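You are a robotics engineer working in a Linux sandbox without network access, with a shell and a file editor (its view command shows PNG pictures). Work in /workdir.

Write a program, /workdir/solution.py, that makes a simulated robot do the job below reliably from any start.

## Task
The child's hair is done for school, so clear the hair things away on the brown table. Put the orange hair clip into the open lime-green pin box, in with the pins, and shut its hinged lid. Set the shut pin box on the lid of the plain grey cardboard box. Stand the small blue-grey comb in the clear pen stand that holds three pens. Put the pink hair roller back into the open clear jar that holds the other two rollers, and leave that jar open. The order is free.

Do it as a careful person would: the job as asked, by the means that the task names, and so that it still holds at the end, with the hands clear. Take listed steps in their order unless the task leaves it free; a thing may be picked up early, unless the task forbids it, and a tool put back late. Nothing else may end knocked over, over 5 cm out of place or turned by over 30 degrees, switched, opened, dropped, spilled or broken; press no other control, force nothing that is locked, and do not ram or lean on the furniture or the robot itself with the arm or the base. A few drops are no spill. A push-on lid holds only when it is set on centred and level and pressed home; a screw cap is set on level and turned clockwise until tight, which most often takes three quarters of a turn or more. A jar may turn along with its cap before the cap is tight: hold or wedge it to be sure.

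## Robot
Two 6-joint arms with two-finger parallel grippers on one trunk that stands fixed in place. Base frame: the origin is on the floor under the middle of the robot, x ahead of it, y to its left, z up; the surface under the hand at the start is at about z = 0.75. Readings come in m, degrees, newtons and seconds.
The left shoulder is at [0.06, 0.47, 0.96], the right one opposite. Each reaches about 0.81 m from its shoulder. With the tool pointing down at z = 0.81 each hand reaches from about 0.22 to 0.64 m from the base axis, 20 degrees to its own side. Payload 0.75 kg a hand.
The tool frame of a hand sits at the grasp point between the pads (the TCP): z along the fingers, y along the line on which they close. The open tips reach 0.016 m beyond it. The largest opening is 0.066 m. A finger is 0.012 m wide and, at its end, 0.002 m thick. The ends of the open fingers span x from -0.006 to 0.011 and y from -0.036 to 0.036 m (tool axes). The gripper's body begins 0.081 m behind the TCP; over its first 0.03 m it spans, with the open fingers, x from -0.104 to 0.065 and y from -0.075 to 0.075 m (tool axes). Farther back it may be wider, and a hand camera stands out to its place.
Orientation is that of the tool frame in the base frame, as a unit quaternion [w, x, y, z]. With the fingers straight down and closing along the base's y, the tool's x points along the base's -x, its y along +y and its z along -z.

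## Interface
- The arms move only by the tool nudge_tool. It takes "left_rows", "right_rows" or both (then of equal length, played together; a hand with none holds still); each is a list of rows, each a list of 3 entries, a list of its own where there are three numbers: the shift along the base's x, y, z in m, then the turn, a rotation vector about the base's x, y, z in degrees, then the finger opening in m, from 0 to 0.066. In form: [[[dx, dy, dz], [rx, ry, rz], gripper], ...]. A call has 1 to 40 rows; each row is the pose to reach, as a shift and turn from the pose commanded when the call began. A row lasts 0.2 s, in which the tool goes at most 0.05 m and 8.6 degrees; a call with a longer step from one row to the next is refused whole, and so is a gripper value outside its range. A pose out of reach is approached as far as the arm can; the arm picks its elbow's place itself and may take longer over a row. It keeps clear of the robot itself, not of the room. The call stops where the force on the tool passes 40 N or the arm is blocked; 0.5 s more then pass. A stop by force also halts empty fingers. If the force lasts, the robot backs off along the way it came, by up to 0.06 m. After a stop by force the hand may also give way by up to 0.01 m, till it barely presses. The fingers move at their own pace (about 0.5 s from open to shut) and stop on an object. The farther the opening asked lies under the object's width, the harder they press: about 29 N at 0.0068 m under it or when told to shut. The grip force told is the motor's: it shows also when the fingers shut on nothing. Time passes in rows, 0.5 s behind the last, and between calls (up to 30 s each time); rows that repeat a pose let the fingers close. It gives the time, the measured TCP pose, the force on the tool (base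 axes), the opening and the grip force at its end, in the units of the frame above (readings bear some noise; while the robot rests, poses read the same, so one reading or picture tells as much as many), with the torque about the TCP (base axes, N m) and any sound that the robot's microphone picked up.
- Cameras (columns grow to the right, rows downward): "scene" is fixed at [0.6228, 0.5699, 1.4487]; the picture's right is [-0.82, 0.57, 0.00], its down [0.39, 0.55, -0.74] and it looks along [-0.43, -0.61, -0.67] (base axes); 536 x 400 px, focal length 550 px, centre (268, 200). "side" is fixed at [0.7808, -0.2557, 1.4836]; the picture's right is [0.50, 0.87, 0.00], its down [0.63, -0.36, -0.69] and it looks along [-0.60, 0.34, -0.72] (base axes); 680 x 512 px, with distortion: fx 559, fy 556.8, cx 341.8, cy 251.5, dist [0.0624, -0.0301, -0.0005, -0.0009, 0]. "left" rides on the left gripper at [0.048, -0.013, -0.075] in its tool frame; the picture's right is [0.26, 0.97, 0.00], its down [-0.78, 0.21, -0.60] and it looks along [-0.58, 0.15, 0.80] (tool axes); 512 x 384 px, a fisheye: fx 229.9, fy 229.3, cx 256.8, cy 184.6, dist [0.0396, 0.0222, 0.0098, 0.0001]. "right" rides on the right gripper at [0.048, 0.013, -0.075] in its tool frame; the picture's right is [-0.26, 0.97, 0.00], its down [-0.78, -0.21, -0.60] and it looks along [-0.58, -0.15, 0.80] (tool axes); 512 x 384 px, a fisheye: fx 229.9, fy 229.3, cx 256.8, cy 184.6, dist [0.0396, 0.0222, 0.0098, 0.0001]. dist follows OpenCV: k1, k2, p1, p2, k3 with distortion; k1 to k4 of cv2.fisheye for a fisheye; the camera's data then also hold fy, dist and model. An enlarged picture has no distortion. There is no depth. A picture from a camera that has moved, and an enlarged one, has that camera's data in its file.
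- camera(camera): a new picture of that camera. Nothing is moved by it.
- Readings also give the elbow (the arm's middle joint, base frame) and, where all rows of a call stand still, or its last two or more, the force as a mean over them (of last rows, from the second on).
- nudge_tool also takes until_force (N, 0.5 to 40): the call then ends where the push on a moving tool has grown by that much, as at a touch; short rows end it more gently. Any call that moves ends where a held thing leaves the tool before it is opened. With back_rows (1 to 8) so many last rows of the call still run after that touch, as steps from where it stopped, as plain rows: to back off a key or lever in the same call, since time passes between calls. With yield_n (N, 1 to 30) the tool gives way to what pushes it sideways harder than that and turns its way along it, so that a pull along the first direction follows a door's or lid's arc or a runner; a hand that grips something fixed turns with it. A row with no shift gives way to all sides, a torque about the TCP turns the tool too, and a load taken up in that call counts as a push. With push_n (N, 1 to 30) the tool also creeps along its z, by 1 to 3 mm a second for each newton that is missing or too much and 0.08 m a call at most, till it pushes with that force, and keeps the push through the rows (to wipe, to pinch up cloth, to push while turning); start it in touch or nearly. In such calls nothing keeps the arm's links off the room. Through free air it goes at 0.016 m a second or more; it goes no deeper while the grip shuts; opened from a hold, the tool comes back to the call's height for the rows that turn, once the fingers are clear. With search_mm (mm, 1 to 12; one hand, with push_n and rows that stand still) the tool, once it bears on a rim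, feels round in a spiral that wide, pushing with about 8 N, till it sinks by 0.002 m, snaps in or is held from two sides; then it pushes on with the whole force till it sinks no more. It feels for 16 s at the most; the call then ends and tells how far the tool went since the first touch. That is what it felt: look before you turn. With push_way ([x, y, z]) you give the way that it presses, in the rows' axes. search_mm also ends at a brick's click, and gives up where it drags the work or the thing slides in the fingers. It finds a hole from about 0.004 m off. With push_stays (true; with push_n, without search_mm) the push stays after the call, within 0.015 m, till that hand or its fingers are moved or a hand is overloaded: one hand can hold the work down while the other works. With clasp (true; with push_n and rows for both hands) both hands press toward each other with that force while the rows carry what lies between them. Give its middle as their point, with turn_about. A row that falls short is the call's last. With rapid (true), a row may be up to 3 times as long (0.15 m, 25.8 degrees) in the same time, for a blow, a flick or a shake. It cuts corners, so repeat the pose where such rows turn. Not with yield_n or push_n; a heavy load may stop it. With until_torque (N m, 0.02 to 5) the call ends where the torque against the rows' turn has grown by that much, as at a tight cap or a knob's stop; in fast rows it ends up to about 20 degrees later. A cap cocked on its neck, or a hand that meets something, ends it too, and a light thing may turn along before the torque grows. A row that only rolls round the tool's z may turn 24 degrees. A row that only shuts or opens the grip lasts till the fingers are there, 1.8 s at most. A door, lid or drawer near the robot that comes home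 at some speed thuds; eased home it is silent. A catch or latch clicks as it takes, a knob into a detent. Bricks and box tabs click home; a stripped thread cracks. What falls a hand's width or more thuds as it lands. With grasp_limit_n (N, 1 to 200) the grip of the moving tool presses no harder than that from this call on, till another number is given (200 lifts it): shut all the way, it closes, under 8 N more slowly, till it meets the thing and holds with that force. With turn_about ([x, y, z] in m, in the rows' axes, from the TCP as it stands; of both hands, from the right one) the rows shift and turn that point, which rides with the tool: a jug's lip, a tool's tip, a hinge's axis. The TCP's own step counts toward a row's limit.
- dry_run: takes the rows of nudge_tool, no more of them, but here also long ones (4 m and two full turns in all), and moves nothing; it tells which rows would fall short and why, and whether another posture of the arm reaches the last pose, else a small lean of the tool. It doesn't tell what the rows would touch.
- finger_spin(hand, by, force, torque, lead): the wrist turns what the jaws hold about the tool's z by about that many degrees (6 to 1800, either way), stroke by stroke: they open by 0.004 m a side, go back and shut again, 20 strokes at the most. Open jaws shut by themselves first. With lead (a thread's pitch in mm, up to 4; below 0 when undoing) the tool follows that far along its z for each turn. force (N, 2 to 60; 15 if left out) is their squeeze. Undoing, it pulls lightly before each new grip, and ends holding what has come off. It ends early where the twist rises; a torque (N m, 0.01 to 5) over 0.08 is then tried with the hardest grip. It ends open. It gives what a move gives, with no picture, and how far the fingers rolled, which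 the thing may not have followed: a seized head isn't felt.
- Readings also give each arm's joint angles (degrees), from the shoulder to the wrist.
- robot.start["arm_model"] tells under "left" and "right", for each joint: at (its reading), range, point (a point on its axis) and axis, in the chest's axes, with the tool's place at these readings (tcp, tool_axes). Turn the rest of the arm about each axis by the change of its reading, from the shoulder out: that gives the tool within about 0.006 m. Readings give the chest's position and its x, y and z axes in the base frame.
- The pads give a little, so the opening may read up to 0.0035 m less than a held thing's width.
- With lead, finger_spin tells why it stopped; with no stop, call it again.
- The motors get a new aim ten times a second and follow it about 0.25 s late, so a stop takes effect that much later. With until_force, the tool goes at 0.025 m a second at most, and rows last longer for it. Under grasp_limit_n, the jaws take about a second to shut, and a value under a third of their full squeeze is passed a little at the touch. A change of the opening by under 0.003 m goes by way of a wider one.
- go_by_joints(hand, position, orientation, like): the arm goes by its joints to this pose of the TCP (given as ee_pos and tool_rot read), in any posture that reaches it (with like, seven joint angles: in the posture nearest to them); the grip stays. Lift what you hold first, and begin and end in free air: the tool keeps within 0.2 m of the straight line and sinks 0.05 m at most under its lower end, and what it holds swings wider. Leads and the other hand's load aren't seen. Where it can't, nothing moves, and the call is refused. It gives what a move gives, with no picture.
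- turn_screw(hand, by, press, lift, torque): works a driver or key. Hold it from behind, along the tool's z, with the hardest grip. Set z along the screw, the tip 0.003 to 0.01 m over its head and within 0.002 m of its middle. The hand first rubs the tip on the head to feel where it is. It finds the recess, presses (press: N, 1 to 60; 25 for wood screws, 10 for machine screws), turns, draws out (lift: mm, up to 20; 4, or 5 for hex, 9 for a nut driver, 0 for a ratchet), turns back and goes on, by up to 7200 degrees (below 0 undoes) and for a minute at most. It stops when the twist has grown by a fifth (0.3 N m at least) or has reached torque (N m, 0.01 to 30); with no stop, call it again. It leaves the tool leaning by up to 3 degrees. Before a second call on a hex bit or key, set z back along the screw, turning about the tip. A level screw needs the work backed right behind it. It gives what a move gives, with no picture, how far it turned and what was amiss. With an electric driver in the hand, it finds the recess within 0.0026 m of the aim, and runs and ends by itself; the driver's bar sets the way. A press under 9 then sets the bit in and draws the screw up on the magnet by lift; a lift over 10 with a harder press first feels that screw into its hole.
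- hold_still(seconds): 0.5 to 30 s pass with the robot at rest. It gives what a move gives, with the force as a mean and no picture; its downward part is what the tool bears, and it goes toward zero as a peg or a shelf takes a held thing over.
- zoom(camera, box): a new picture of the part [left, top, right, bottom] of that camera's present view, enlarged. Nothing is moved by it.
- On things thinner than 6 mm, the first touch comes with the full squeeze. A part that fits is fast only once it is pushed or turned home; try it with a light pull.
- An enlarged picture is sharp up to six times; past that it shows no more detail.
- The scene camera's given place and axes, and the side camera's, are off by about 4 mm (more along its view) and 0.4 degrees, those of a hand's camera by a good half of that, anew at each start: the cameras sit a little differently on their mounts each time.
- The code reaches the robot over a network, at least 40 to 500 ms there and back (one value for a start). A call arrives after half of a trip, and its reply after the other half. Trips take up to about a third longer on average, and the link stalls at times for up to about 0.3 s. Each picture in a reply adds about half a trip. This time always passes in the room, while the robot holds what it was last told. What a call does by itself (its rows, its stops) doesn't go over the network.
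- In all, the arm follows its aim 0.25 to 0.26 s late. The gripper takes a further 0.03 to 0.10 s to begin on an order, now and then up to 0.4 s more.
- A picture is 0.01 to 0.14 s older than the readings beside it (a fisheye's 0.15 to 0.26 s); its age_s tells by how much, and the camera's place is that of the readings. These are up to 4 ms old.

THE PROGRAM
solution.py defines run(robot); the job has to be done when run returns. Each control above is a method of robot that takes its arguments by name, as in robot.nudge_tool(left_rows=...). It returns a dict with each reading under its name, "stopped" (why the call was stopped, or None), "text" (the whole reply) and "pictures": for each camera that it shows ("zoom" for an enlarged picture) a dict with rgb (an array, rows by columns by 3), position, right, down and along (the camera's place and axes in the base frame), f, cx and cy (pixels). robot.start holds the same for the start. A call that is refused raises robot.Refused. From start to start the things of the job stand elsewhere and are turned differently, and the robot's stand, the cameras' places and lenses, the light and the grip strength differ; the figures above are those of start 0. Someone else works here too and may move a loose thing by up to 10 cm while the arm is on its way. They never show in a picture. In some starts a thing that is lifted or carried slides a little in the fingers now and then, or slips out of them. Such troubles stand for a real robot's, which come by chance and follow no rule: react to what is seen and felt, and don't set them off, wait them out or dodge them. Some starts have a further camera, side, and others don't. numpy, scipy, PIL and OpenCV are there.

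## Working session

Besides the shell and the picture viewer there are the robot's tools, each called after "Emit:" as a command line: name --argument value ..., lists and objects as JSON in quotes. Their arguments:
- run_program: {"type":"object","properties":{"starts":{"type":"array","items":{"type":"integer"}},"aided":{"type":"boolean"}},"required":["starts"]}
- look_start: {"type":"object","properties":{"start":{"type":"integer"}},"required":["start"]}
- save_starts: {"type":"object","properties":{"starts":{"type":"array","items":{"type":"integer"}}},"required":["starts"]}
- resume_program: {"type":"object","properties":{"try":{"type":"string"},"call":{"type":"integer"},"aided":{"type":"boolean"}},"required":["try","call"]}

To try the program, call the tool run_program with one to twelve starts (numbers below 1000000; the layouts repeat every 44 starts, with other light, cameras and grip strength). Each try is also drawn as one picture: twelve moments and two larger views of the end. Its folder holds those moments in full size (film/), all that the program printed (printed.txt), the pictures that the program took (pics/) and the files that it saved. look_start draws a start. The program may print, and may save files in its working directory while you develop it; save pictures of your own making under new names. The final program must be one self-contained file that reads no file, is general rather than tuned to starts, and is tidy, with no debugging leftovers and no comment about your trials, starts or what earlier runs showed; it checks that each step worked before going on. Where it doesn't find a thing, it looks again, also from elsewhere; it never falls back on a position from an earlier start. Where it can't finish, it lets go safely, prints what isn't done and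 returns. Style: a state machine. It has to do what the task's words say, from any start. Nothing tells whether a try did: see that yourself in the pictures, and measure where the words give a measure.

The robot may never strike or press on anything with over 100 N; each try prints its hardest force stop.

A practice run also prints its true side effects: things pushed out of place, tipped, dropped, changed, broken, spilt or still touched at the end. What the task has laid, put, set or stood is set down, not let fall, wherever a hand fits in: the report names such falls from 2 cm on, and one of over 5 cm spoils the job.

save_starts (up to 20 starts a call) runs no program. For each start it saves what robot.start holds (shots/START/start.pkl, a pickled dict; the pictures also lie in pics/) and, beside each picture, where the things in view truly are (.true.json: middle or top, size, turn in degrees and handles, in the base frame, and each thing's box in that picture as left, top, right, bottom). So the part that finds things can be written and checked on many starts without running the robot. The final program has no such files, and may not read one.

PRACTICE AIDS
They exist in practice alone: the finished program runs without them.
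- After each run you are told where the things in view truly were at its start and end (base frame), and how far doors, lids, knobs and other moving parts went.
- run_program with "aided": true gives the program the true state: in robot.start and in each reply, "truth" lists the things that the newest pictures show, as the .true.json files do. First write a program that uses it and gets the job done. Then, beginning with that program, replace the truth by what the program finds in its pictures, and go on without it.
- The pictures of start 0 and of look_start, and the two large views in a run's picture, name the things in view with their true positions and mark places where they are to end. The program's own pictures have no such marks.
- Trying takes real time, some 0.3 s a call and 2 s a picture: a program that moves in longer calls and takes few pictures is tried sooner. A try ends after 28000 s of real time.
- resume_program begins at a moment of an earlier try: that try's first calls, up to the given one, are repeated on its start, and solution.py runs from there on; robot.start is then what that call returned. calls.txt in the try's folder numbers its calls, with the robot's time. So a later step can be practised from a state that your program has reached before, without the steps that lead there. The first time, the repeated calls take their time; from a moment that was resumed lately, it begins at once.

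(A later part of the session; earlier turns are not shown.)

```bash
cd /workdir; cat src/60_plan.py
```

```text
# ---------------------------------------------------------------- choosing grasps and places

# The hand behind its fingers: the rail, the camera, the housing opposite it and the wrist, as low and high corners.
HAND_BOXES = np.array([[[-0.031, -0.077, -0.119], [0.028, 0.077, -0.088]],
                       [[0, -0.03, -0.125], [0.062, 0.03, -0.086]],
                       [[-0.118, -0.025, -0.16], [0, 0.025, -0.103]],
                       [[-0.038, -0.035, -0.29], [0.032, 0.035, -0.119]]])
HAND_CORNERS = np.vstack([grid(*box.T) for box in HAND_BOXES])
# The robot's base plate and shoulders, with the margin that it keeps from them.
ROBOT_BODY = np.vstack([grid(np.arange(0.06, 0.18, 0.028), np.arange(-0.55, 0.56, 0.02), [0.79, 0.83, 0.868]),
                        grid([0.185], np.arange(-0.55, 0.56, 0.01), [0.79, 0.81, 0.833]),
                        *(grid([0.125], side * np.arange(0.41, 0.54, 0.02), np.arange(0.89, 1.05, 0.02))
                          for side in (1, -1))])
RISE, STAND_OFF = 0.03 * UP, 0.055
# How far a joint turns in a row.
PACE, CARRYING_PACE = 5.5 * RAD, 3.5 * RAD
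SLANTS = np.vstack([np.zeros(3), 0.6 * turn(2, np.arange(8) * np.pi / 4)[:, :, 0]])

# Hand poses in a thing's frame, each with a cost, the opening to come with, and the thing's width between the pads.
Grasps = namedtuple("Grasps", "hands costs openings widths")
# Poses for a thing, each with a cost and the shift to where its way in begins, and how far the fingers may open there.
Places = namedtuple("Places", "poses costs rises play")
# A way to handle a thing, with the state that sets about it.
Plan = namedtuple("Plan", "cost state arm place rise grasp opening width", defaults=[None] * 7)
NO_PLAN = Plan(np.inf)


def hand_gap(hands, opening, points):
    """How far each hand pose stays from the points and, but for its fingertips, from the table."""
    p, R = hands.p.reshape(-1, 3), hands.R.reshape(-1, 3, 3)
    half = np.broadcast_to(np.float32(opening) / 2, len(p))
    gaps = np.minimum((R[:, 2] @ HAND_CORNERS.T).min(1), 0.017 - half * np.abs(R[:, 2, 1])) + p[:, 2] - TABLE
    for part in (np.s_[i:i + 24] for i in range(0, len(p), 24)):
        middles = p[part] - 0.13 * R[part, :, 2]
        near = points[(np.abs(points - middles.mean(0)) < 0.18 + np.ptp(middles, axis=0)).all(1)]
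        if len(near):
            axes = np.float32(R[part].transpose(2, 0, 1))
            x, y, z = axes @ np.float32(near.T) - (axes * np.float32(p[part])).sum(-1, keepdims=True)
            y, back = np.abs(y), np.clip(-z, 0, 0.058)
            out = y - half[part, None]
            beside = 0.95 * (np.abs(x) - 0.0052 - 0.335 * back + 0.2 * np.maximum(out, 0))
            across = np.maximum(0.05 * back - out, 0.9 * (out - 0.0023 - 0.455 * back))
            gap = np.maximum(np.maximum(beside, across), np.maximum(z, -0.1 - z))
            for low, high in np.float32(HAND_BOXES):
                gap = np.minimum(gap, np.maximum(np.maximum(np.maximum(low[0] - x, x - high[0]), y - high[1]),
                                                 np.maximum(low[2] - z, z - high[2])))
            gaps[part] = np.minimum(gaps[part], gap.min(1))
    return gaps.reshape(hands.p.shape[:-1])


def gap_cost(gap):
    return np.where(gap > 0, 6 * np.clip(1 - gap / 0.009, 0, 1) ** 2 + 0.5 * np.clip(1 - gap / 0.025, 0, 1), np.inf)


def lowering_cost(hands, rises, openings, points):
    """The cost of how near the hands come to the points on their way in to these poses."""
    rises, openings = np.broadcast_to(rises, hands.p.shape), np.broadcast_to(openings, len(hands))
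    keys = np.round(np.c_[hands.p * 2000, hands.R.reshape(-1, 9) * 50, rises * 200, openings * 200])
    _, first, same = np.unique(keys, axis=0, return_index=True, return_inverse=True)
    hands, rises, openings, gaps = hands[first], rises[first], openings[first], np.ones(len(first))
    for share in np.linspace(0, 1, 2 + int(norm(rises).max() / 0.02)) ** 1.5:
        left = gaps > 0
        gaps[left] = np.minimum(gaps[left], hand_gap(hands[left].shifted(share * rises[left]), openings[left], points))
    return gap_cost(gaps)[same.ravel()]


def reach_cost(arm, hands, rises=RISE):
    """The cost of how near the arm comes to its limits, and of how poorly its camera sees the table."""
    low, high = arm.joints_for(hands), arm.joints_for(hands.shifted(rises))
    slack = np.where(np.abs(high - low).max(-1) < 1, np.minimum(arm.slack(low), arm.slack(high)), -1)
    view = np.arccos(np.clip(-hands.R[..., 2, :] @ arm.mount.R[:, 2], -1, 1))
    return np.where(slack > 0, 2 * np.clip(1 - slack / (14 * RAD), 0, 1) ** 2 + strain(low) + 0.3 * view ** 4, np.inf)


def pinches(spots, pitches, rolls=(0,)):
    """Hand poses and their costs; a spot is where the lowest fingertip corner's level is met, and a heading."""
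    index, flip, pitch, roll = grid(range(len(spots)), [0, np.pi], np.array(pitches) * RAD, np.array(rolls) * RAD).T
    spots = np.array(spots, float)[index.astype(int)]
    R = turn(2, spots[:, 3] + flip) @ turn(0, roll) @ turn(1, pitch) @ DOWNWARD
    lift = 0.0052 * np.abs(np.sin(pitch)) + 0.012 * np.abs(np.sin(roll))
    return Pose(spots[:, :3] + lift[:, None] * UP, R), 0.5 * pitch ** 2 + (roll / (11 * RAD)) ** 2


def grasps_of(name, seen):
    """The ways to take a thing as it stands or lies."""
    pose, pitches = seen.pose, range(-50, 51, 5)

    def spot(x, y, z, heading=0.0):
        return [*pose.apply(np.array([[x, y, z]]))[0], pose.yaw + heading]

    if name == "comb":
        ends = [spot(side * (COMB_LENGTH / 2 - 0.011), 0, 0) for side in (1, -1)]
        (hands, costs), opening, width = pinches(ends, pitches), 0.048, COMB_WIDTH
    elif name == "clip":
        # Across its middle, or else by its ends with the fingertips level.
        middle = [*spot(-0.001, 0, 0.005)[:2], pose.apply(SHAPES[name].body())[:, 2].min() + 0.001]
        hands, costs = pinches([middle + [pose.yaw], middle + [pose.yaw + np.pi / 2]], pitches, range(-12, 13, 4))
        by_ends = np.abs(hands.R[:, :, 1] @ pose.R[:, 0]) > 0.5
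        costs += by_ends * np.where(np.abs(hands.R[:, 2, 1]) < RAD, 2, 1000)
        opening, width = np.where(by_ends, [[FULLY_OPEN], [0.05]], [[0.028], [0.012]])
    elif name == "roller" and upright(pose):
        top = pose.apply(ROLLER[np.argsort(pose.apply(ROLLER)[:, 2])[20:]]).mean(0) - 0.01 * UP
        spots = [[*top, heading] for heading in np.arange(12) * np.pi / 12]
        (hands, costs), opening, width = pinches(spots, range(-42, 43, 6)), 0.044, 2 * ROLLER_RADIUS
    elif name == "roller":
        ends = [[*spot(0, 0, z)[:2], spot(0, 0, z)[2] - 0.006, np.arctan2(pose.R[1, 2], pose.R[0, 2])]
                for z in (0.01, ROLLER_HEIGHT - 0.01)]
        (hands, costs), opening, width = pinches(ends, pitches), 0.044, 2 * ROLLER_RADIUS
    elif seen.angle < 10 * RAD:
        beside_tab = [spot(side * x, 0.0007, z) for side in (1, -1)
                      for x, z in ((0.01, 0.005), (0.015, 0.008), (0.02, 0.011))]
        (hands, costs), opening, width = pinches(beside_tab, pitches), FULLY_OPEN, 0.059
        costs += ((pose.inv() @ hands).p[:, 0] / 0.015) ** 4 / 3
    else:
        # The open box is taken by a wall, with the pads upright: a twist as they close would toss the pins.
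        sides = [spot(side * 0.03, y, 0.011, np.pi / 2) for side in (1, -1) for y in (-0.014, -0.005)]
        front = [spot(x, -0.0267, 0.011) for x in (-0.015, 0, 0.015)]
        (hands, costs), opening, width = pinches(sides + front, range(-54, 55, 3)), 0.018, 0.0025
    useful = costs < 100
    return Grasps((pose.inv() @ hands)[useful], *(each[useful] for each in np.broadcast_arrays(costs, opening, width)))


def picking_costs(arm, grasps, pose, points):
    hands = pose @ grasps.hands
    costs = grasps.costs + reach_cost(arm, hands)
    able = np.isfinite(costs)
    if able.any():
        costs[able] += lowering_cost(hands[able], RISE, grasps.openings[able], points)
    return costs


def placing_costs(arm, grasps, places, points, wanted=True):
    """The cost of each place, one a column, for each wanted grasp."""
    hands = places.poses[None] @ grasps.hands[:, None]
    costs = np.where(np.reshape(wanted, (-1, 1)), places.costs + reach_cost(arm, hands, places.rises), np.inf)
    g, p = np.nonzero(np.isfinite(costs))
    if len(g):
        costs[g, p] += lowering_cost(hands[g, p], places.rises[p], grasps.widths[g] + places.play, points)
    return costs


def room(poses, body, points, way=UP):
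    """How far a thing stays from the points on its way in to each pose, all of them at one height."""
    above = points[points[:, 2] > poses[0].apply(body)[:, 2].min()]
    flat = np.eye(3) - np.outer(way, way)
    return cKDTree(above @ flat).query(poses.apply(body) @ flat)[0].min(-1)


def varied(poses, costs, rises, play, turns=Pose()[None]):
    """Each of the poses in each of the thing's own equivalent turns."""
    a, b = grid(np.flatnonzero(np.isfinite(costs)), range(len(turns))).astype(int).T
    return Places(poses[a] @ turns[b], costs[a], np.broadcast_to(rises, poses.p.shape)[a], play)


def about(middle, *rotations):
    """Every combination of the rotations, as turns about the middle point."""
    R = np.array([np.linalg.multi_dot([np.eye(3), *combination]) for combination in itertools.product(*rotations)])
    return Pose(middle, R) @ Pose(-np.array(middle))


HALF_TURNS = [turn(axis, [0, np.pi]) for axis in range(3)]
ROLLER_TURNS = about([0, 0, ROLLER_HEIGHT / 2], turn(2, np.arange(24) * np.pi / 12), HALF_TURNS[0])


def places_in_jar(jar, points):
    """Beside the other rollers: in where there is most room, then a little towards the middle for the fingers."""
    spots = grid(*[np.arange(-0.02, 0.0201, 0.001)] * 2)
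    spots = spots[norm(spots) < 0.02]
    gaps = room(jar @ standing(*spots.T, z=JAR_FLOOR), circle(ROLLER_RADIUS, 0), points)
    entry = spots[gaps.argmax()]
    inwards, fall = grid([0, 0.002], np.arange(0.002, 0.024, 0.003)).T
    poses = jar @ standing(*(entry - inwards[:, None] * unit(entry)).T, z=JAR_FLOOR + fall)
    rises = (jar @ standing(*entry, z=JAR_HEIGHT + 0.02)).p - poses.p
    return varied(poses, (fall / 0.014) ** 2 + 7 * (fall > 0.018) + (inwards / 0.003) ** 2, rises, 0.004, ROLLER_TURNS)


def places_in_stand(stand, points):
    """Upright or leaning a little; room counts most at the rim, since lower down the pens and walls guide it."""
    points = points[norm(points - stand.p - 0.07 * UP) < 0.1]
    edge = np.linspace([COMB_LENGTH / 2, -COMB_WIDTH / 2, 0], [COMB_LENGTH / 2, COMB_WIDTH / 2, 0], 11)
    middle = COMB_THICKNESS / 2 * UP
    spots = grid(np.arange(-0.029, 0.0291, 0.001), np.arange(-0.018, 0.0181, 0.003))
    found = []
    for yaw, lean, height in grid(np.arange(24) * np.pi / 12, [0, 10 * RAD], [0.002, 0.011, 0.019]):
        tilted = Pose(R=turn(1, lean + np.pi / 2)) @ Pose(-edge[5] - middle)
        poses = stand @ standing(0, 0, yaw, STAND_FLOOR + height) @ standing(*spots.T, z=0) @ tilted
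        way = -poses.R[0, :, 0]
        deep, high = (room(poses, edge + middle, points[points[:, 2] > TABLE + level], way) - COMB_THICKNESS / 2
                      for level in (0, 0.055))
        costs = gap_cost(np.minimum(high, deep + 0.005)) + 0.1 * gap_cost(deep) + (height / 0.019) ** 2
        found.append((costs.min(), poses.p[costs.argmin()], poses.R[0], way * (STAND_HEIGHT + 0.015 - height)))
    costs, p, R, rises = map(np.array, zip(*found))
    costs[costs > costs.min() + 5] = np.inf
    return varied(Pose(p, R), costs, rises, 0.008, about(middle, HALF_TURNS[0], HALF_TURNS[2]))


def places_in_box(box, clip, points):
    lying = Pose([0, 0, 0.006], turn(2, -clip.yaw) @ clip.R) @ Pose([0, 0, -0.006])
    y, yaw, tip, roll = grid([-0.005, 0], np.arange(-45, 46, 15) * RAD, [-0.2, 0, 0.2], [-0.25, 0, 0.25]).T
    height = BOX_FLOOR + 0.008 + 0.02 * np.abs(tip) + 0.008 * np.abs(roll)
    poses = box @ standing(0, y, yaw, height) @ Pose(R=turn(1, tip) @ turn(0, roll)) @ lying
    costs = 0.5 * gap_cost(room(poses, SHAPES["clip"].body(), points) - 0.001) + (tip / 0.2) ** 2 + (roll / 0.35) ** 2
    return varied(poses, costs, RISE, 0.007, about([0, 0, 0], HALF_TURNS[2]))


def places_on_grey_box(grey_box):
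    yaw = np.arange(24) * np.pi / 12
    return varied(grey_box @ standing(0, 0, yaw, GREY_BOX_HEIGHT), 0.4 * np.sin(2 * yaw) ** 2, RISE, 0.007)


def sway_cost(arm, start, end, grasp):
    """The cost of how far a load that could spill tips half way between these joint positions."""
    tilt = np.arccos(np.clip((arm.true_pose((start + end) / 2).R[..., 2, :] * grasp.R[..., 2, :]).sum(-1), -1, 1))
    return np.where(tilt < 35 * RAD, (tilt / (12 * RAD)) ** 2, np.inf)


def best_plan(arms, grasps, pose, places, pick_points, place_points, spills):
    """The cheapest way for one arm to take the thing from its pose to one of the places."""
    plans = []
    for arm in arms:
        picking = picking_costs(arm, grasps, pose, pick_points)
        costs = picking[:, None] + placing_costs(arm, grasps, places, place_points, picking < picking.min() + 5)
        g, p = np.nonzero(np.isfinite(costs))
        if len(g):
            start, end = (arm.joints_for(at @ grasps.hands[g]) for at in (pose, places.poses[p]))
            costs = costs[g, p] + 0.15 * np.abs(end - start).max(-1) ** 2
            if spills:
                costs += sway_cost(arm, start, end, grasps.hands[g])
            g, p = g[costs.argmin()], p[costs.argmin()]
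            plans.append(Plan(costs.min(), "pick", arm, places.poses[p], places.rises[p],
                              grasps.hands[g], grasps.openings[g], grasps.widths[g]))
    return min(plans, key=lambda plan: plan.cost, default=NO_PLAN)


def cost_by_pose(arms, hands, costs, poses):
    """For a thing at each of the poses, the least cost over the arms and over the hand poses in its frame."""
    least = np.full(len(poses), np.inf)
    for arm, cost in zip(arms, costs):
        for index in np.argsort(cost)[:30]:
            if np.isfinite(cost[index]):
                least = np.minimum(least, cost[index] + reach_cost(arm, poses @ hands[index]))
    return least


def lid_sweep(angle):
    """A fingertip's way, in the pin box's frame, from behind the open lid round the hinge to the shut lid's top."""
    angles = (angle + 24 * RAD) * (1 - np.linspace(0, 1, 91) ** 1.3)
    return HINGE + turn(0, -angles) @ [0, -0.047, SHUT_HEIGHT - BOX_HEIGHT]


def plan_shutting(arms, box, points):
    """The cheapest arm and hand orientation to swing the lid shut with; the plan's place is where it sets out."""
    sweep = box.pose.apply(lid_sweep(box.angle))
    spots = [[0, 0, 0, box.pose.yaw + k * np.pi / 6] for k in range(6)]
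    hands, costs = pinches(spots, range(-45, 46, 15), (-12, 0, 12))
    start, body = Pose(sweep[0], hands.R), box.pose.apply(SHAPES["pin box"].body(box.angle))
    costs = 0.5 * costs + lowering_cost(start, RISE, 0, np.vstack([points, body]))
    costs += sum(gap_cost(hand_gap(Pose(tip, hands.R), 0, points)) for tip in sweep[[40, 65, 90]])
    costs += 3 * np.clip(hands.R[:, :, 2] @ box.pose.R[:, 1], 0, 1) ** 2
    plans = []
    for arm in arms:
        path = arm.joints_for(Pose(sweep[:, None], hands.R))
        total = costs + np.max([reach_cost(arm, Pose(tip, hands.R)) for tip in sweep[::18]], 0)
        total[np.ptp(path, axis=0).max(-1) > 1.2] = np.inf
        plans.append(Plan(total.min(), "shut", arm, start[total.argmin()], RISE))
    return min(plans, key=lambda plan: plan.cost)


def plan_dragging(arms, name, seen, shifts, points):
    """The cheapest way to slide a thing under the closed fingertips, by one of the shifts, to where it can be taken."""
    pose, body, grasps = seen.pose, SHAPES[name].body(), grasps_of(name, seen)
    low = points[points[:, 2] < TABLE + 0.039]
    gaps = [room(pose.shifted(share * shifts), body, low) for share in np.linspace(0, 1, 5)]
    shifts = shifts[np.min(gaps, 0) > np.minimum(gaps[0] - 0.002, 0.006)]
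    onward = [30 * norm(shift) + min(picking_costs(arm, grasps, pose.shifted(shift), points).min() for arm in arms)
              for shift in shifts]
    top = pose.p + body[:, 2].max() * UP
    hands, costs = pinches([[*top, k * np.pi / 6] for k in range(6)], range(-60, 61, 10))
    plans, rises = [], -STAND_OFF * hands.R[:, :, 2]
    for index, arm in itertools.product(np.argsort(onward)[:6], arms):
        total = costs + np.max([reach_cost(arm, at, rises) + lowering_cost(at, rises, 0, points)
                                for at in (hands.shifted(share * shifts[index]) for share in (0, 0.5, 1))], 0)
        plans.append(Plan(total.min() + onward[index], "drag", arm, pose.shifted(shifts[index]),
                          rises[total.argmin()], pose.inv() @ hands[total.argmin()]))
    return min(plans, key=lambda plan: plan.cost, default=NO_PLAN)


def vantage(arm, target, distance, heading, points):
    """A hand pose that looks down at the target, as steeply as the arm can, with its cost."""
    tilt, further = grid(np.arange(0, 51, 10) * RAD, [0, 0.03, 0.06]).T
    R = turn(2, np.arctan2(*(target - arm.shoulder)[1::-1])) @ turn(1, -tilt) @ turn(2, heading) @ DOWNWARD
    hands = Pose(target + 0.015 * R[..., 0] - (distance + further)[:, None] * R[..., 2], R)
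    joints = arm.joints_for(hands)
    able = (arm.slack(joints) > 2 * RAD) & (hand_gap(hands, FULLY_OPEN, points) > 0.025)
    costs = np.where(able, tilt ** 2 + 5 * further + strain(joints), np.inf)
    return costs.min(), hands[costs.argmin()]


def clearance(hands, opening, load, points):
    """How far each hand pose keeps the hand and its load from the points and from the table."""
    carried = hands.apply(load)
    near = points[((points > carried.min((0, 1)) - 0.04) & (points < carried.max((0, 1)) + 0.04)).all(1)]
    gaps = cKDTree(np.vstack([near, [0, 0, 0]])).query(carried)[0]
    return np.minimum(np.minimum(gaps, carried[..., 2] - TABLE).min(-1), hand_gap(hands, opening, points))


def route(arm, goal, load, points, pace):
    """Joint positions up, across and down to the goal, no higher than it takes to keep the hand and its load clear."""
    def gaps(path):
        return clearance(arm.true_pose(path), arm.opening, load, points)

    def leeway(q, slant):
        return np.minimum(gaps(arm.raised(q, 0.06, slant)), 0.014).mean() - 0.001 * norm(slant)

    ends, best = (arm.q, arm.joints_for(goal)), (0.004, None)
    slants = [SLANTS[0] if leeway(q, SLANTS[0]) > 0.013 else max(SLANTS, key=lambda slant: leeway(q, slant))
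              for q in ends]
    for level in TABLE + np.arange(0, 0.31, 0.025):
        up, down = (unstretched(arm.raised(q, max(level - pose.p[2], 0), slant))
                    for q, pose, slant in zip(ends, (arm.pose, goal), slants))
        count = 2 * int(np.abs((down[-1] - up[-1]) * [1, 1, 1, 0.7, 0.7, 0.6]).max() / pace) + 3
        across = np.linspace(up[-1], down[-1], count)
        gap = gaps(across).min()
        if gap > best[0] and all(leg.min() > min(0.003, leg[0] - 0.001) for leg in (gaps(up), gaps(down))):
            best = gap, np.vstack([up[1:], across[::2], down[::-1]])
            if gap > 0.022:
                break
    if best[1] is None or arm.slack(ends[1]) < -2 * RAD:
        raise Trouble(f"the {arm.name} arm finds no clear way")
    return best[1]


def cheapest_chain(pairs, weights, first, last):
    """The nodes along the cheapest way through a graph, from the first one to the last if that can be reached."""
    graph = csr_matrix((weights, pairs.T), (max(pairs.max(initial=0), first, last) + 1,) * 2)
    chain, onward = [first], dijkstra(graph, directed=False, indices=last, return_predecessors=True)[1]
    while onward[chain[-1]] >= 0:
        chain.append(onward[chain[-1]])
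    return chain


def rounded(arm, corners):
    """Joint positions, one a row at a carrying pace, along the way through these, with its corners rounded."""
    rows = np.maximum(np.abs(np.diff(corners, axis=0)).max(1) / CARRYING_PACE,
                      norm(np.diff(arm.true_pose(corners).p, axis=0)) / 0.016)
    marks = np.r_[0, np.cumsum(rows)]
    path = np.transpose([np.interp(np.arange(-1.5, marks[-1] + 2.5, 0.5), marks, each) for each in corners.T])
    return gaussian_filter1d(path, 1.2, axis=0, mode="nearest")[4::2]


def low_route(arm, goal, load, points, table):
    """Joint positions that take a load round tall things, low over the table, where a fall does least harm; or None.

    The way is sought on a lattice of hand poses beside, above and below the straight line.
    """
    def gaps_at(q):
        return np.maximum(clearance(arm.true_pose(q), arm.opening, load, points), 0.001)

    out, back = (unstretched(q[None]) for q in (arm.q, arm.joints_for(goal)))
    start, swing = arm.true_pose(out[-1]).p, back[-1] - out[-1]
    way = arm.true_pose(back[-1]).p - start
    count = 1 + int(max(norm(way) / 0.02, np.abs(swing).max() / (9 * RAD)))
    cells = grid(range(count + 1), range(-6, 7), range(-7, 13))
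    share, offsets = cells[:, :1] / count, cells[:, 1:] @ [0.02 * unit(np.cross(UP, way)), 0.0125 * UP]
    hands = Pose(start + share * way + offsets, arm.true_pose(out[-1] + share * swing).R)
    joints, heights = arm.joints_for(hands), (hands.R[:, 2] @ load.T).min(1) + hands.p[:, 2] - TABLE
    able = (arm.slack(joints) > 0) & (joints[:, 2] > STRETCHED - 2 * RAD) & (heights > 0.015)
    if not able.any():
        return None
    gaps = np.full(len(cells), 0.001)
    gaps[able] = gaps_at(joints[able])
    costs = heights + 0.03 * (1 + (0.019 / gaps) ** 6) + 0.2 * ~table.covers(hands.p[:, :2], 0.03)
    pairs = cKDTree(cells).query_pairs(1.8, output_type="ndarray")
    pairs = pairs[gaps[pairs].min(1) > 0.002]
    lengths = norm(np.subtract(*hands.p[pairs.T])) + 0.5 * np.abs(np.subtract(*joints[pairs.T])).max(1) ** 2
    first, last = np.flatnonzero(~cells[:, 1:].any(1))[[0, -1]]
    chain = cheapest_chain(pairs, lengths * costs[pairs].sum(1), first, last)
    if chain[-1] != last:
        return None
    path = np.vstack([out, rounded(arm, joints[chain]), back[::-1]])
    gaps = gaps_at(path)
    return path[1:] if gaps.min() > min(0.013, gaps[0] - 0.001, gaps[-1] - 0.001) else None
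```

```bash
cd /workdir; cat src/40_things.py src/70_scene.py; cat dev/slips.py
```

```text
# ---------------------------------------------------------------- the things: their shapes and how they look

def outline(length, width, radius, z):
    """A level rounded rectangle, centred, its length along x."""
    angles = (np.arange(4)[:, None] + np.linspace(0, 1, 5)).ravel() * np.pi / 2
    corners = np.repeat([[1, 1], [-1, 1], [-1, -1], [1, -1]], 5, 0) * [length / 2 - radius, width / 2 - radius]
    return np.c_[corners + radius * np.c_[np.cos(angles), np.sin(angles)], np.full(20, z)]


def circle(radius, z):
    return outline(2 * radius, 2 * radius, radius, z)


def prism(length, width, radius, low, high):
    return np.vstack([outline(length, width, radius, z) for z in (low, high)])


def walls(solid, spacing=0.004):
    """Points on a prism's walls, closest together under its top."""
    loops = [np.vstack([loop, loop[:1]]) for loop in np.split(solid, 2)]
    run = np.r_[0, np.cumsum(norm(np.diff(loops[1], axis=0)) + 1e-9)]
    low, high = (np.stack([np.interp(np.arange(0, run[-1], spacing), run, c) for c in loop.T], -1) for loop in loops)
    shares = np.linspace(0, 1, 2 + int(norm(high[0] - low[0]) / 0.014))[:, None, None] ** 1.3
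    return (high + shares * (low - high)).reshape(-1, 3)


def block(solid, spacing=0.004):
    """Points on a prism's walls and top."""
    top = solid[20:]
    inner = [walls(np.tile(top.mean(0) + (top - top.mean(0)) * k, (2, 1)), 2 * spacing) for k in (0.7, 0.35)]
    return np.unique(np.vstack([walls(solid, spacing), *inner]), axis=0)


def greenness(view):
    r, g, b = view.relative().transpose(2, 0, 1)
    return np.clip(np.minimum(g - b, 2.5 * (g - r) + 0.3) - 0.12, 0, None) * max(view.wood[1] / 110, 1)


def orangeness(view):
    """Brightness counts too, since orange washes out to a pale yellow in strong light."""
    light, rg, gb = view.cue(View.tones)
    return 2 * np.clip(np.minimum(gb + 0.4 * np.clip(light, -0.3, 0.6) - 0.1, 2 * (rg + 0.3)), 0, 0.5)


def warmth(view):
    r, g, b = view.relative().transpose(2, 0, 1)
    return 0.6 * (2.3 * r - g - b) + 1.5 * view.cue(orangeness)


def blueness(view):
    """White counts against it, since glare is bluer than wood too."""
    light, rg, gb = view.cue(View.tones)
    glare = np.clip(light - 0.3, 0, 1) + np.clip(blur(np.float32(view.rgb[..., 1]), 0.6) - 170, 0, None) / 57
    return 5 * np.clip(np.minimum(-gb, -1.5 * rg), -0.1, 0.5) - glare


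def deep_blue(view):
    _, rg, gb = view.cue(View.tones)
    return (gb < -0.2) & (rg < -0.19)


def pinkness(view):
    """Pale pink only: a deep or dark pink doesn't count."""
    light, rg, gb = view.cue(View.tones)
    return 0.5 * light + 4 * np.clip(np.min([0.5 * light, 0.05 - gb, gb + 0.45, 0.1 - rg, 2 * (rg + 0.35)], 0), 0, 0.25)


def paleness(view):
    light, rg, _ = view.cue(View.tones)
    return light + 2 * np.clip(-rg, 0, 0.3)


def brightness(view):
    return view.cue(View.tones)[0]


def haze(view):
    light, rg, _ = view.cue(View.tones)
    return light + 8 * np.clip(-rg, -0.1, 0.25)


class Shape:
    """A thing's model, with its origin under its middle.

    The cue is high on the thing and low around it. Solids are convex and known by their silhouettes; rims are
    level loops, with the sign of the cue's step from outside to inside; a lid is solids that swing on the hinge.
    The body is points on its surface.
    It looks the same after a turn by 1 / turns of a circle; 0 stands for a round thing.
    """

    def __init__(self, cue, solids=(), rims=(), body=None, turns=2, lid=()):
        self.cue, self.solids, self.rims, self.turns, self.lid = cue, list(solids), list(rims), turns, lid
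        self.points = walls(solids[0]) if body is None else body
        self.girth = np.ptp(self.points[:, :2], axis=0).min() / 2

    def parts(self, angle):
        return self.solids + [swung(part, angle) for part in self.lid] + [rim for rim, _ in self.rims]

    def body(self, angle=0.0):
        return np.vstack([self.points, swung(LID_BODY, angle)]) if self.lid else self.points


def swung(points, angle):
    """Points of the pin box's lid, given from its hinge, with the lid open by the angle."""
    return Pose(HINGE, turn(0, -angle)).apply(points)


HINGE = np.array([0, 0.030, 0.02])
BOX_HEIGHT, BOX_FLOOR, SHUT_HEIGHT, AJAR = 0.02, 0.004, 0.0267, 5 * RAD
BOX = prism(0.0625, 0.0557, 0.0078, 0, BOX_HEIGHT)
LID = prism(0.064, 0.057, 0.0078, 0.001, 0.0067) - [0, 0.0306, 0]
TAB = prism(0.018, 0.007, 0.0005, 0.001, 0.0035) - [0, 0.061, 0]
BARREL = prism(0.04, 0.004, 0.0005, -0.002, 0.002)
LID_BODY = np.vstack([block(LID), walls(TAB, 0.002), grid([-0.005, 0, 0.005], [-0.06], [-0.006, -0.002])])
CLIP_JAW = np.array([[x, side * y, z] for side in (1, -1)
                     for x, y, z in ((-0.0245, 0.0066, 0.012), (0, 0.0066, 0.0075), (0.025, 0.0055, 0.0025))])
COMB_LENGTH, COMB_WIDTH, COMB_THICKNESS = 0.0977, 0.0288, 0.003
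GREY_BOX_HEIGHT = 0.063
ROLLER_RADIUS, ROLLER_HEIGHT = 0.011, 0.06
ROLLER = prism(0.022, 0.022, ROLLER_RADIUS, 0, ROLLER_HEIGHT)
RING = [(circle(0.0114, ROLLER_HEIGHT), 1), (circle(0.008, ROLLER_HEIGHT), -1)]
JAR_HEIGHT, JAR_FLOOR = 0.089, 0.004
STAND_SIDE, STAND_HEIGHT, STAND_FLOOR = 0.0687, 0.077, 0.003
DIVIDERS = [prism(0.002, 0.064, 0, STAND_FLOOR, 0.07) + [0.003, 0, 0],
            prism(0.035, 0.002, 0, STAND_FLOOR, 0.07) + [-0.0145, 0.0155, 0]]

# The red, the orange and the lilac pen: how well a colour fits, and from what height up it has that colour.
PEN_LENGTH, PEN_RADIUS = 0.133, 0.0042
PEN_COLOURS = ((lambda rg, gb: 2 * np.minimum(rg - 0.3, 1 - 4 * gb), 0.088),
               (lambda rg, gb: 5 * np.minimum(rg + 0.05, gb), 0.088),
               (lambda rg, gb: 14 * np.min([-gb - 0.05, rg - gb + 0.04, 0.1 - rg], 0), 0.0))

SHAPES = {
    "pin box": Shape(greenness, [BOX], turns=1, lid=[LID, TAB, BARREL],
                     body=np.vstack([walls(BOX), walls(prism(0.0575, 0.051, 0.0055, 0.01, BOX_HEIGHT), 0.003)])),
    "clip": Shape(warmth, [np.vstack([outline(0.05, 0.0115, 0.0005, 0), CLIP_JAW])], turns=1,
                  body=walls(prism(0.05, 0.012, 0.0005, 0, 0.008), 0.003)),
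    "comb": Shape(blueness, [prism(COMB_LENGTH, COMB_WIDTH, 0.001, 0, COMB_THICKNESS)]),
    "grey box": Shape(paleness, rims=[(outline(0.092, 0.072, 0.001, GREY_BOX_HEIGHT), 1)],
                      body=block(prism(0.092, 0.072, 0.001, 0, GREY_BOX_HEIGHT), 0.008)),
    "roller": Shape(pinkness, [ROLLER], turns=0, body=walls(ROLLER, 0.003)),
    "lying roller": Shape(pinkness, rims=[(outline(ROLLER_HEIGHT, 0.024, 0.001, ROLLER_RADIUS), 1)], body=ROLLER),
    "ring": Shape(brightness, rims=RING, turns=0, body=walls(ROLLER, 0.003)),
    "other ring": Shape(brightness, rims=[(rim * [1, 1, 0], sign) for rim, sign in RING], turns=0, body=ROLLER),
    "jar": Shape(haze, [np.vstack([circle(0.0335, 0), circle(0.0325, 0.088)])], turns=0,
                 body=np.vstack([walls(prism(0.067, 0.067, 0.0335, 0, JAR_HEIGHT), 0.008),
                                 walls(prism(0.061, 0.061, 0.0305, 0.08, JAR_HEIGHT), 0.003)])),
    "stand": Shape(haze, [prism(STAND_SIDE, STAND_SIDE, 0.003, 0, STAND_HEIGHT)], turns=4,
                   body=np.vstack([walls(prism(STAND_SIDE, STAND_SIDE, 0.003, 0, STAND_HEIGHT), 0.008),
                                   walls(prism(0.0637, 0.0637, 0.001, 0.075, STAND_HEIGHT), 0.003)])),
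    "dividers": Shape(haze, DIVIDERS, turns=1, body=np.vstack([walls(d, 0.003) for d in DIVIDERS])),
}


# ---------------------------------------------------------------- what is known of the table

# The least quality at which a fit counts as the thing, in the order in which things are looked for.
CONVINCING = {"pin box": 0.25, "grey box": 0.25, "jar": 0.2, "stand": 0.2, "comb": 0.3, "clip": 0.3, "roller": 0.22}
HOLDERS = {"roller": "jar", "comb": "stand", "clip": "pin box", "pin box": "grey box"}
ON_ITS_SIDE = Pose([0, 0, ROLLER_RADIUS], turn(1, np.pi / 2)) @ Pose([0, 0, -ROLLER_HEIGHT / 2])
PEN_CAPS = grid(*[np.arange(-0.05, 0.05, 0.003)] * 2, np.arange(0.09, 0.125, 0.008))
STAND_INSIDE = grid(*[np.arange(-0.03, 0.031, 0.003)] * 2, np.arange(0.02, 0.08, 0.006))
EVERYWHERE = np.array([0.42, 0.04]), np.array([0.25, 0.44])
NOTHING = Sighting(Pose(), 0.0, 0.0)


def best_of(sightings):
    return max(sightings, key=lambda seen: seen.quality, default=NOTHING)


def shape_of(name, pose):
    """The model to fit; an upright roller's side is in shade, so it is known by the ring that is on top."""
    if name == "roller" and upright(pose):
        return SHAPES["ring" if pose.R[2, 2] > 0 else "other ring"]
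    return SHAPES[name]


def hints(name, views, table):
    """Where a clear holder may be, as middles and spans, going by the rollers or the orange pen cap in it."""
    if name == "jar":
        return [(seen.pose.p, 0.02) for seen in candidates(views, SHAPES["ring"], 4, *EVERYWHERE, TABLE + JAR_FLOOR)]
    if name != "stand":
        return []
    xs, ys = (np.arange(middle - span, middle + span, 0.003) for middle, span in zip(*EVERYWHERE))
    levels = [strength(views, orangeness, grid(xs, ys, [TABLE + z]).reshape(len(xs), -1, 3))
              for z in np.arange(0.095, 0.125, 0.006)]
    caps = np.max([level - blur(level, 5) for level in levels], 0)
    caps *= table.covers(grid(xs, ys), 0.02).reshape(len(xs), -1)
    return [(np.array([xs[i], ys[j]]), 0.035) for i, j in peaks(caps, 5, 20)]


def rings_in(views, jar):
    """The rollers that stand in the jar."""
    rough = candidates(views, SHAPES["ring"], 5, jar.p, 0.025, TABLE + JAR_FLOOR)
    fine = [fit(views, SHAPES["ring"], seen.pose, on_table(0.001, 0)) for seen in rough]
    rings = []
    for seen in sorted(fine, key=lambda seen: -seen.quality):
        if (seen.quality > 0.18 and norm(seen.pose.p - jar.p) < 0.025
                and all(norm(seen.pose.p - ring.p) > 0.018 for ring in rings)):
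            rings.append(seen.pose)
    return rings


class Scene:
    """The job's things with what they hold, and the heights of everything else."""

    def __init__(self):
        self.table = TableMap()
        self.things, self.contents = {}, {}
        self.latched = False
        self.clutter = ROBOT_BODY

    def pose(self, name):
        if name not in self.things:
            raise Trouble(f"the {name} has not been found")
        return self.things[name].pose

    def body(self, name, lid_swing=1.0):
        points = SHAPES[name].body(self.things[name].angle * lid_swing)
        return self.pose(name).apply(np.vstack([points, self.contents.get(name, points[:0])]))

    def points(self, *but):
        return np.vstack([self.clutter] + [self.body(name) for name in self.things if name not in but])

    def could_spill(self, name):
        return name == "pin box" and not self.latched

    def is_apart(self, name, sureness=0.0):
        """Tells whether the thing is seen away from its holder, with so many times the convincing quality."""
        return (name in self.things and self.things[name].quality >= sureness * CONVINCING[name]
                and norm((self.pose(name).p - self.pose(HOLDERS[name]).p)[:2]) > 0.04)

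    def _vacant(self, name, pose):
        """Tells whether the thing could be there: on the table, and not in another thing's place."""
        return self.table.covers(pose.p[None, :2], 0)[0] and all(
            norm((pose.p - seen.pose.p)[:2]) > 0.8 * (SHAPES[name].girth + SHAPES[other].girth)
            for other, seen in self.things.items() if other != name)

    def _guesses(self, name, views, near, span, lying=False):
        """Rough sightings of a thing, in each way that it may be turned."""
        form = name if name != "roller" else "lying roller" if lying else "ring"
        quarters = {"pin box": range(4), "clip": (0, 2)}.get(name, [0])
        angles = np.array([0, 35, 70, 100]) * RAD if self.could_spill(name) else [0.0]
        rough = [seen for seen in candidates(views, SHAPES[form], 6, near, span) if self._vacant(name, seen.pose)]
        ways = [standing(0, 0, quarter * np.pi / 2, 0) @ (ON_ITS_SIDE if lying else Pose()) for quarter in quarters]
        return [Sighting(seen.pose @ way, angle, 0) for seen in rough[:4] if seen.quality > 0.6 * rough[0].quality
                for way in ways for angle in angles]

    def refit(self, name, views, seen, spread=1.0):
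        shape = shape_of(name, seen.pose)
        twist = 0 if shape.turns == 0 and upright(seen.pose) else 4 * RAD
        sweep = 0 if self.latched else 6 * RAD
        return fit(views, shape, seen.pose, on_table(0.003, twist) * spread, seen.angle, sweep * spread)

    def _best_guess(self, name, views, guesses):
        """The best fit among the guesses; the jar must hold rollers and the stand pens."""
        found = [self.refit(name, views, guess, 1.5) for guess in guesses]
        if name == "jar":
            found = [seen for seen in found if rings_in(views, seen.pose)]
        if name == "stand":
            found = [seen for seen in found if strength(views, orangeness, seen.pose.apply(PEN_CAPS)[None]).max() > 0.1]
        return best_of(found)

    def find(self, name, views, may_lie=False):
        """Looks for a thing anywhere within reach; tells whether it is there."""
        self.things.pop(name, None)
        self.latched &= name != "pin box"
        regions = [EVERYWHERE] + hints(name, views, self.table)
        for lying in (False, True)[:1 + may_lie]:
            guesses = [guess for region in regions for guess in self._guesses(name, views, *region, lying)]
            seen = self._best_guess(name, views, guesses)
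            if seen.quality > CONVINCING[name]:
                self.things[name] = seen
                return True
        return False

    def follow(self, name, views):
        """Finds a thing again at or near its last place; tells whether it is there."""
        last = self.things[name]
        here = self.refit(name, views, last)
        doubtful = here.quality < 1.3 * CONVINCING[name] or name == "clip"
        away = [guess for guess in self._guesses(name, views, last.pose.p, 0.12, not upright(last.pose))
                if doubtful or norm((guess.pose.p - here.pose.p)[:2]) > 0.005]
        there = self._best_guess(name, views, away)
        seen = there if there.quality > 1.15 * here.quality else here
        if seen.quality < CONVINCING[name] * (0.7 if seen is here else 1):
            return False
        step = 2 * np.pi / (SHAPES[name].turns or 360)
        back = step * np.round(wrap(last.pose.yaw - seen.pose.yaw) / step) if upright(seen.pose) else 0
        self.things[name] = seen._replace(pose=seen.pose @ standing(0, 0, back, 0))
        return True

    def confirm(self, name, view):
        """Tells whether the view plainly shows the thing in its place."""
        seen = self.refit(name, [view], self.things[name])
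        if seen.quality < CONVINCING[name] or norm(seen.pose.p - self.pose(name).p) > 0.003:
            return False
        self.things[name] = seen
        return True

    def is_stowed(self, name, views):
        """Tells whether the thing is seen where it is to end."""
        holder = self.pose(HOLDERS[name])
        if name == "roller":
            return self.study_jar(views) > 2
        if name == "comb":
            return max(strength([view], deep_blue, holder.apply(STAND_INSIDE)[None]).mean() for view in views) > 0.03
        floor, tilt = (BOX_FLOOR, 8) if name == "clip" else (GREY_BOX_HEIGHT, 1)
        rough = [seen.pose @ standing(0, 0, yaw, 0)
                 for seen in candidates(views, SHAPES[name], 2, holder.p, 0.025, TABLE + floor)
                 for yaw in np.arange(0, 2 * np.pi, np.pi if name == "clip" else np.pi / 2)]
        seen = best_of(fit(views, SHAPES[name], pose, pivoting(pose, pose, [0.003, 0.003, 0.001], [tilt, tilt, 5]))
                       for pose in rough)
        if seen.quality < CONVINCING[name]:
            return False
        self.things[name], placed = seen, holder.inv() @ seen.pose
        if name == "clip":
            return (np.abs(placed.apply(SHAPES[name].solids[0])) < [0.0315, 0.028, 0.027]).all()
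        return (np.abs(placed.p[:2]) < [0.025, 0.018]).all()

    def study_jar(self, views):
        """Notes where the rollers in the jar stand; gives their number."""
        jar = self.pose("jar")
        rings = rings_in(views, jar)
        if len(rings) >= 2:
            self.contents["jar"] = np.vstack([(jar.inv() @ ring).apply(SHAPES["roller"].body()) for ring in rings])
        return len(rings)

    def study_stand(self, views):
        """Notes which way round the stand's dividers are and how its pens lean."""
        turned = [self.pose("stand") @ standing(0, 0, quarter * np.pi / 2, 0) for quarter in range(4)]
        stand = max(turned, key=lambda pose: fit(views, SHAPES["dividers"], pose, on_table(0.0006, 0.3 * RAD)).quality)
        pens = [np.linspace(*ends, 30)[:, None] + circle(PEN_RADIUS, 0)[::3] for ends in find_pens(views, stand)]
        self.things["stand"] = self.things["stand"]._replace(pose=stand)
        self.contents["stand"] = np.vstack([SHAPES["dividers"].body(), np.reshape(pens, (-1, 3))])

    def stow(self, name):
        """Counts a thing among its holder's contents from now on."""
        if name in self.things:
            points = self.pose(HOLDERS[name]).inv().apply(self.body(name))
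            self.contents[HOLDERS[name]] = np.vstack([points, self.contents.get(HOLDERS[name], points[:0])])
            del self.things[name]

    def map_clutter(self, views):
        """Whatever no picture sees bare wood through is taken as filled, from the table up."""
        xs, ys, zs = np.arange(0.18, 0.82, 0.004), np.arange(-0.44, 0.56, 0.004), np.arange(0.002, 0.14, 0.005)
        voxels = grid(xs, ys, TABLE + zs).reshape(len(xs), -1, 3)
        free = sum(view.sample(cv2.erode(np.float32(view.bare()), np.ones((2, 2))), voxels) > 0.98 for view in views)
        heights = 0.005 * np.cumprod(free.reshape(len(xs), len(ys), -1) == 0, 2).sum(2)
        cells = grid(xs, ys)
        bodies = np.vstack([[0, 0, 0]] + [self.body(name) for name in self.things])
        known = binary_fill_holes((cKDTree(bodies[:, :2]).query(cells)[0] < 0.014).reshape(heights.shape))
        heights *= ~known & self.table.covers(cells, 0.02).reshape(heights.shape)
        heights = heights[:len(xs) // 2 * 2, :len(ys) // 2 * 2].reshape(len(xs) // 2, 2, -1, 2).max((1, 3)).ravel()
        tops = np.c_[grid(xs[1::2] - 0.002, ys[1::2] - 0.002), heights]
        columns = np.vstack([tops - depth * UP for depth in np.arange(0, 0.14, 0.04)])
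        self.clutter = np.vstack([ROBOT_BODY, columns[columns[:, 2] > 0.001] + TABLE * UP])

    def free_spots(self, name):
        """Poses on the bare table for the thing, the cheaper the more room it has there and on to its holder."""
        spots = grid(np.arange(0.22, 0.6, 0.02), np.arange(-0.3, 0.4, 0.02))
        radius, others = norm(SHAPES[name].points[:, :2]).max(), self.points(name, HOLDERS[name])
        gaps = cKDTree(self.points(name)[:, :2]).query(spots)[0] - radius
        onward = np.linspace(spots, self.pose(HOLDERS[name]).p[:2], 12)
        leeway = cKDTree(others[others[:, 2] > TABLE + 0.05, :2]).query(onward)[0]
        costs = 3 * np.clip(1 - gaps / 0.07, 0, 1) ** 2 + 4 * np.clip(1 - leeway / 0.07, 0, 1).mean(0)
        good = (gaps > 0.012) & self.table.covers(spots, radius + 0.035)
        index, yaw = grid(np.flatnonzero(good), np.arange(12) * np.pi / 6).T
        return standing(*spots[index.astype(int)].T, yaw), costs[index.astype(int)]
import pickle,glob,sys,numpy as np
np.set_printoptions(precision=0,suppress=True,linewidth=200)
NM={'roller':'hair roller','comb':'fine comb','clip':'orange hair clip','pin box':'pin box'}
n=0; H={}
for d in sorted(sum([glob.glob('/workdir/runs/%s_*'%p) for p in sys.argv[1:]],[])):
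    try: L=pickle.load(open(d+'/log.pkl','rb'))
    except Exception: continue
    n+=1; thing=state=None; calls=[l for l in L if l[0]!='note']; k=0; last={}
    for l in L:
        if l[0]=='note':
            kw=l[2] if isinstance(l[2],dict) else l[1]
            if l[1]=='state' or (isinstance(l[1],dict) and 'thing' in l[1]): state,thing,holder=kw['name'],kw['thing'],kw['holder']
            continue
        r=l[2]; k+=1
        if l[0]=='nudge_tool':
            side='left' if 'left_rows' in l[1] else 'right'
            rows=l[1][side+'_rows']; p=np.array(r[side+'_ee_pos'])
            if state=='deliver' and side in last and len(rows)>8:
                zs=last[side][2]+np.array([x[0][2] for x in rows])-0.766
                H.setdefault((thing,holder),[]).append((zs.max()*1e3,zs.mean()*1e3,len(rows)))
            if r['stopped'] and 'left the tool' in r['stopped']:
                T=[]
                for m in calls[k-1:k+30]:
                    T=[t for t in (m[2].get('truth') or []) if t['name']==NM[thing]] if m is not calls[k-1] else []
                    if T: break
                t=min(T,key=lambda t:np.linalg.norm(np.array(t['centre'])[:2]-p[:2])) if T else None
                print(d[14:],thing,'>',holder,'tip z %.0f'%((p[2]-0.766)*1e3),'at',p[:2]*1e3,*(['lands',np.array(t['centre'])*1e3,'dist %.0f'%(np.linalg.norm(np.array(t['centre'])[:2]-p[:2])*1e3),'tilt',t.get('tilt')] if t else []))
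            last[side]=p
print(n,'runs')
for k,v in sorted(H.items(),key=str): v=np.array(v); print(k,len(v),'max z pct',np.percentile(v[:,0],[10,50,90,100]),'mean z',np.percentile(v[:,1],[10,50,90]),'rows',np.percentile(v[:,2],[50,90]))
```

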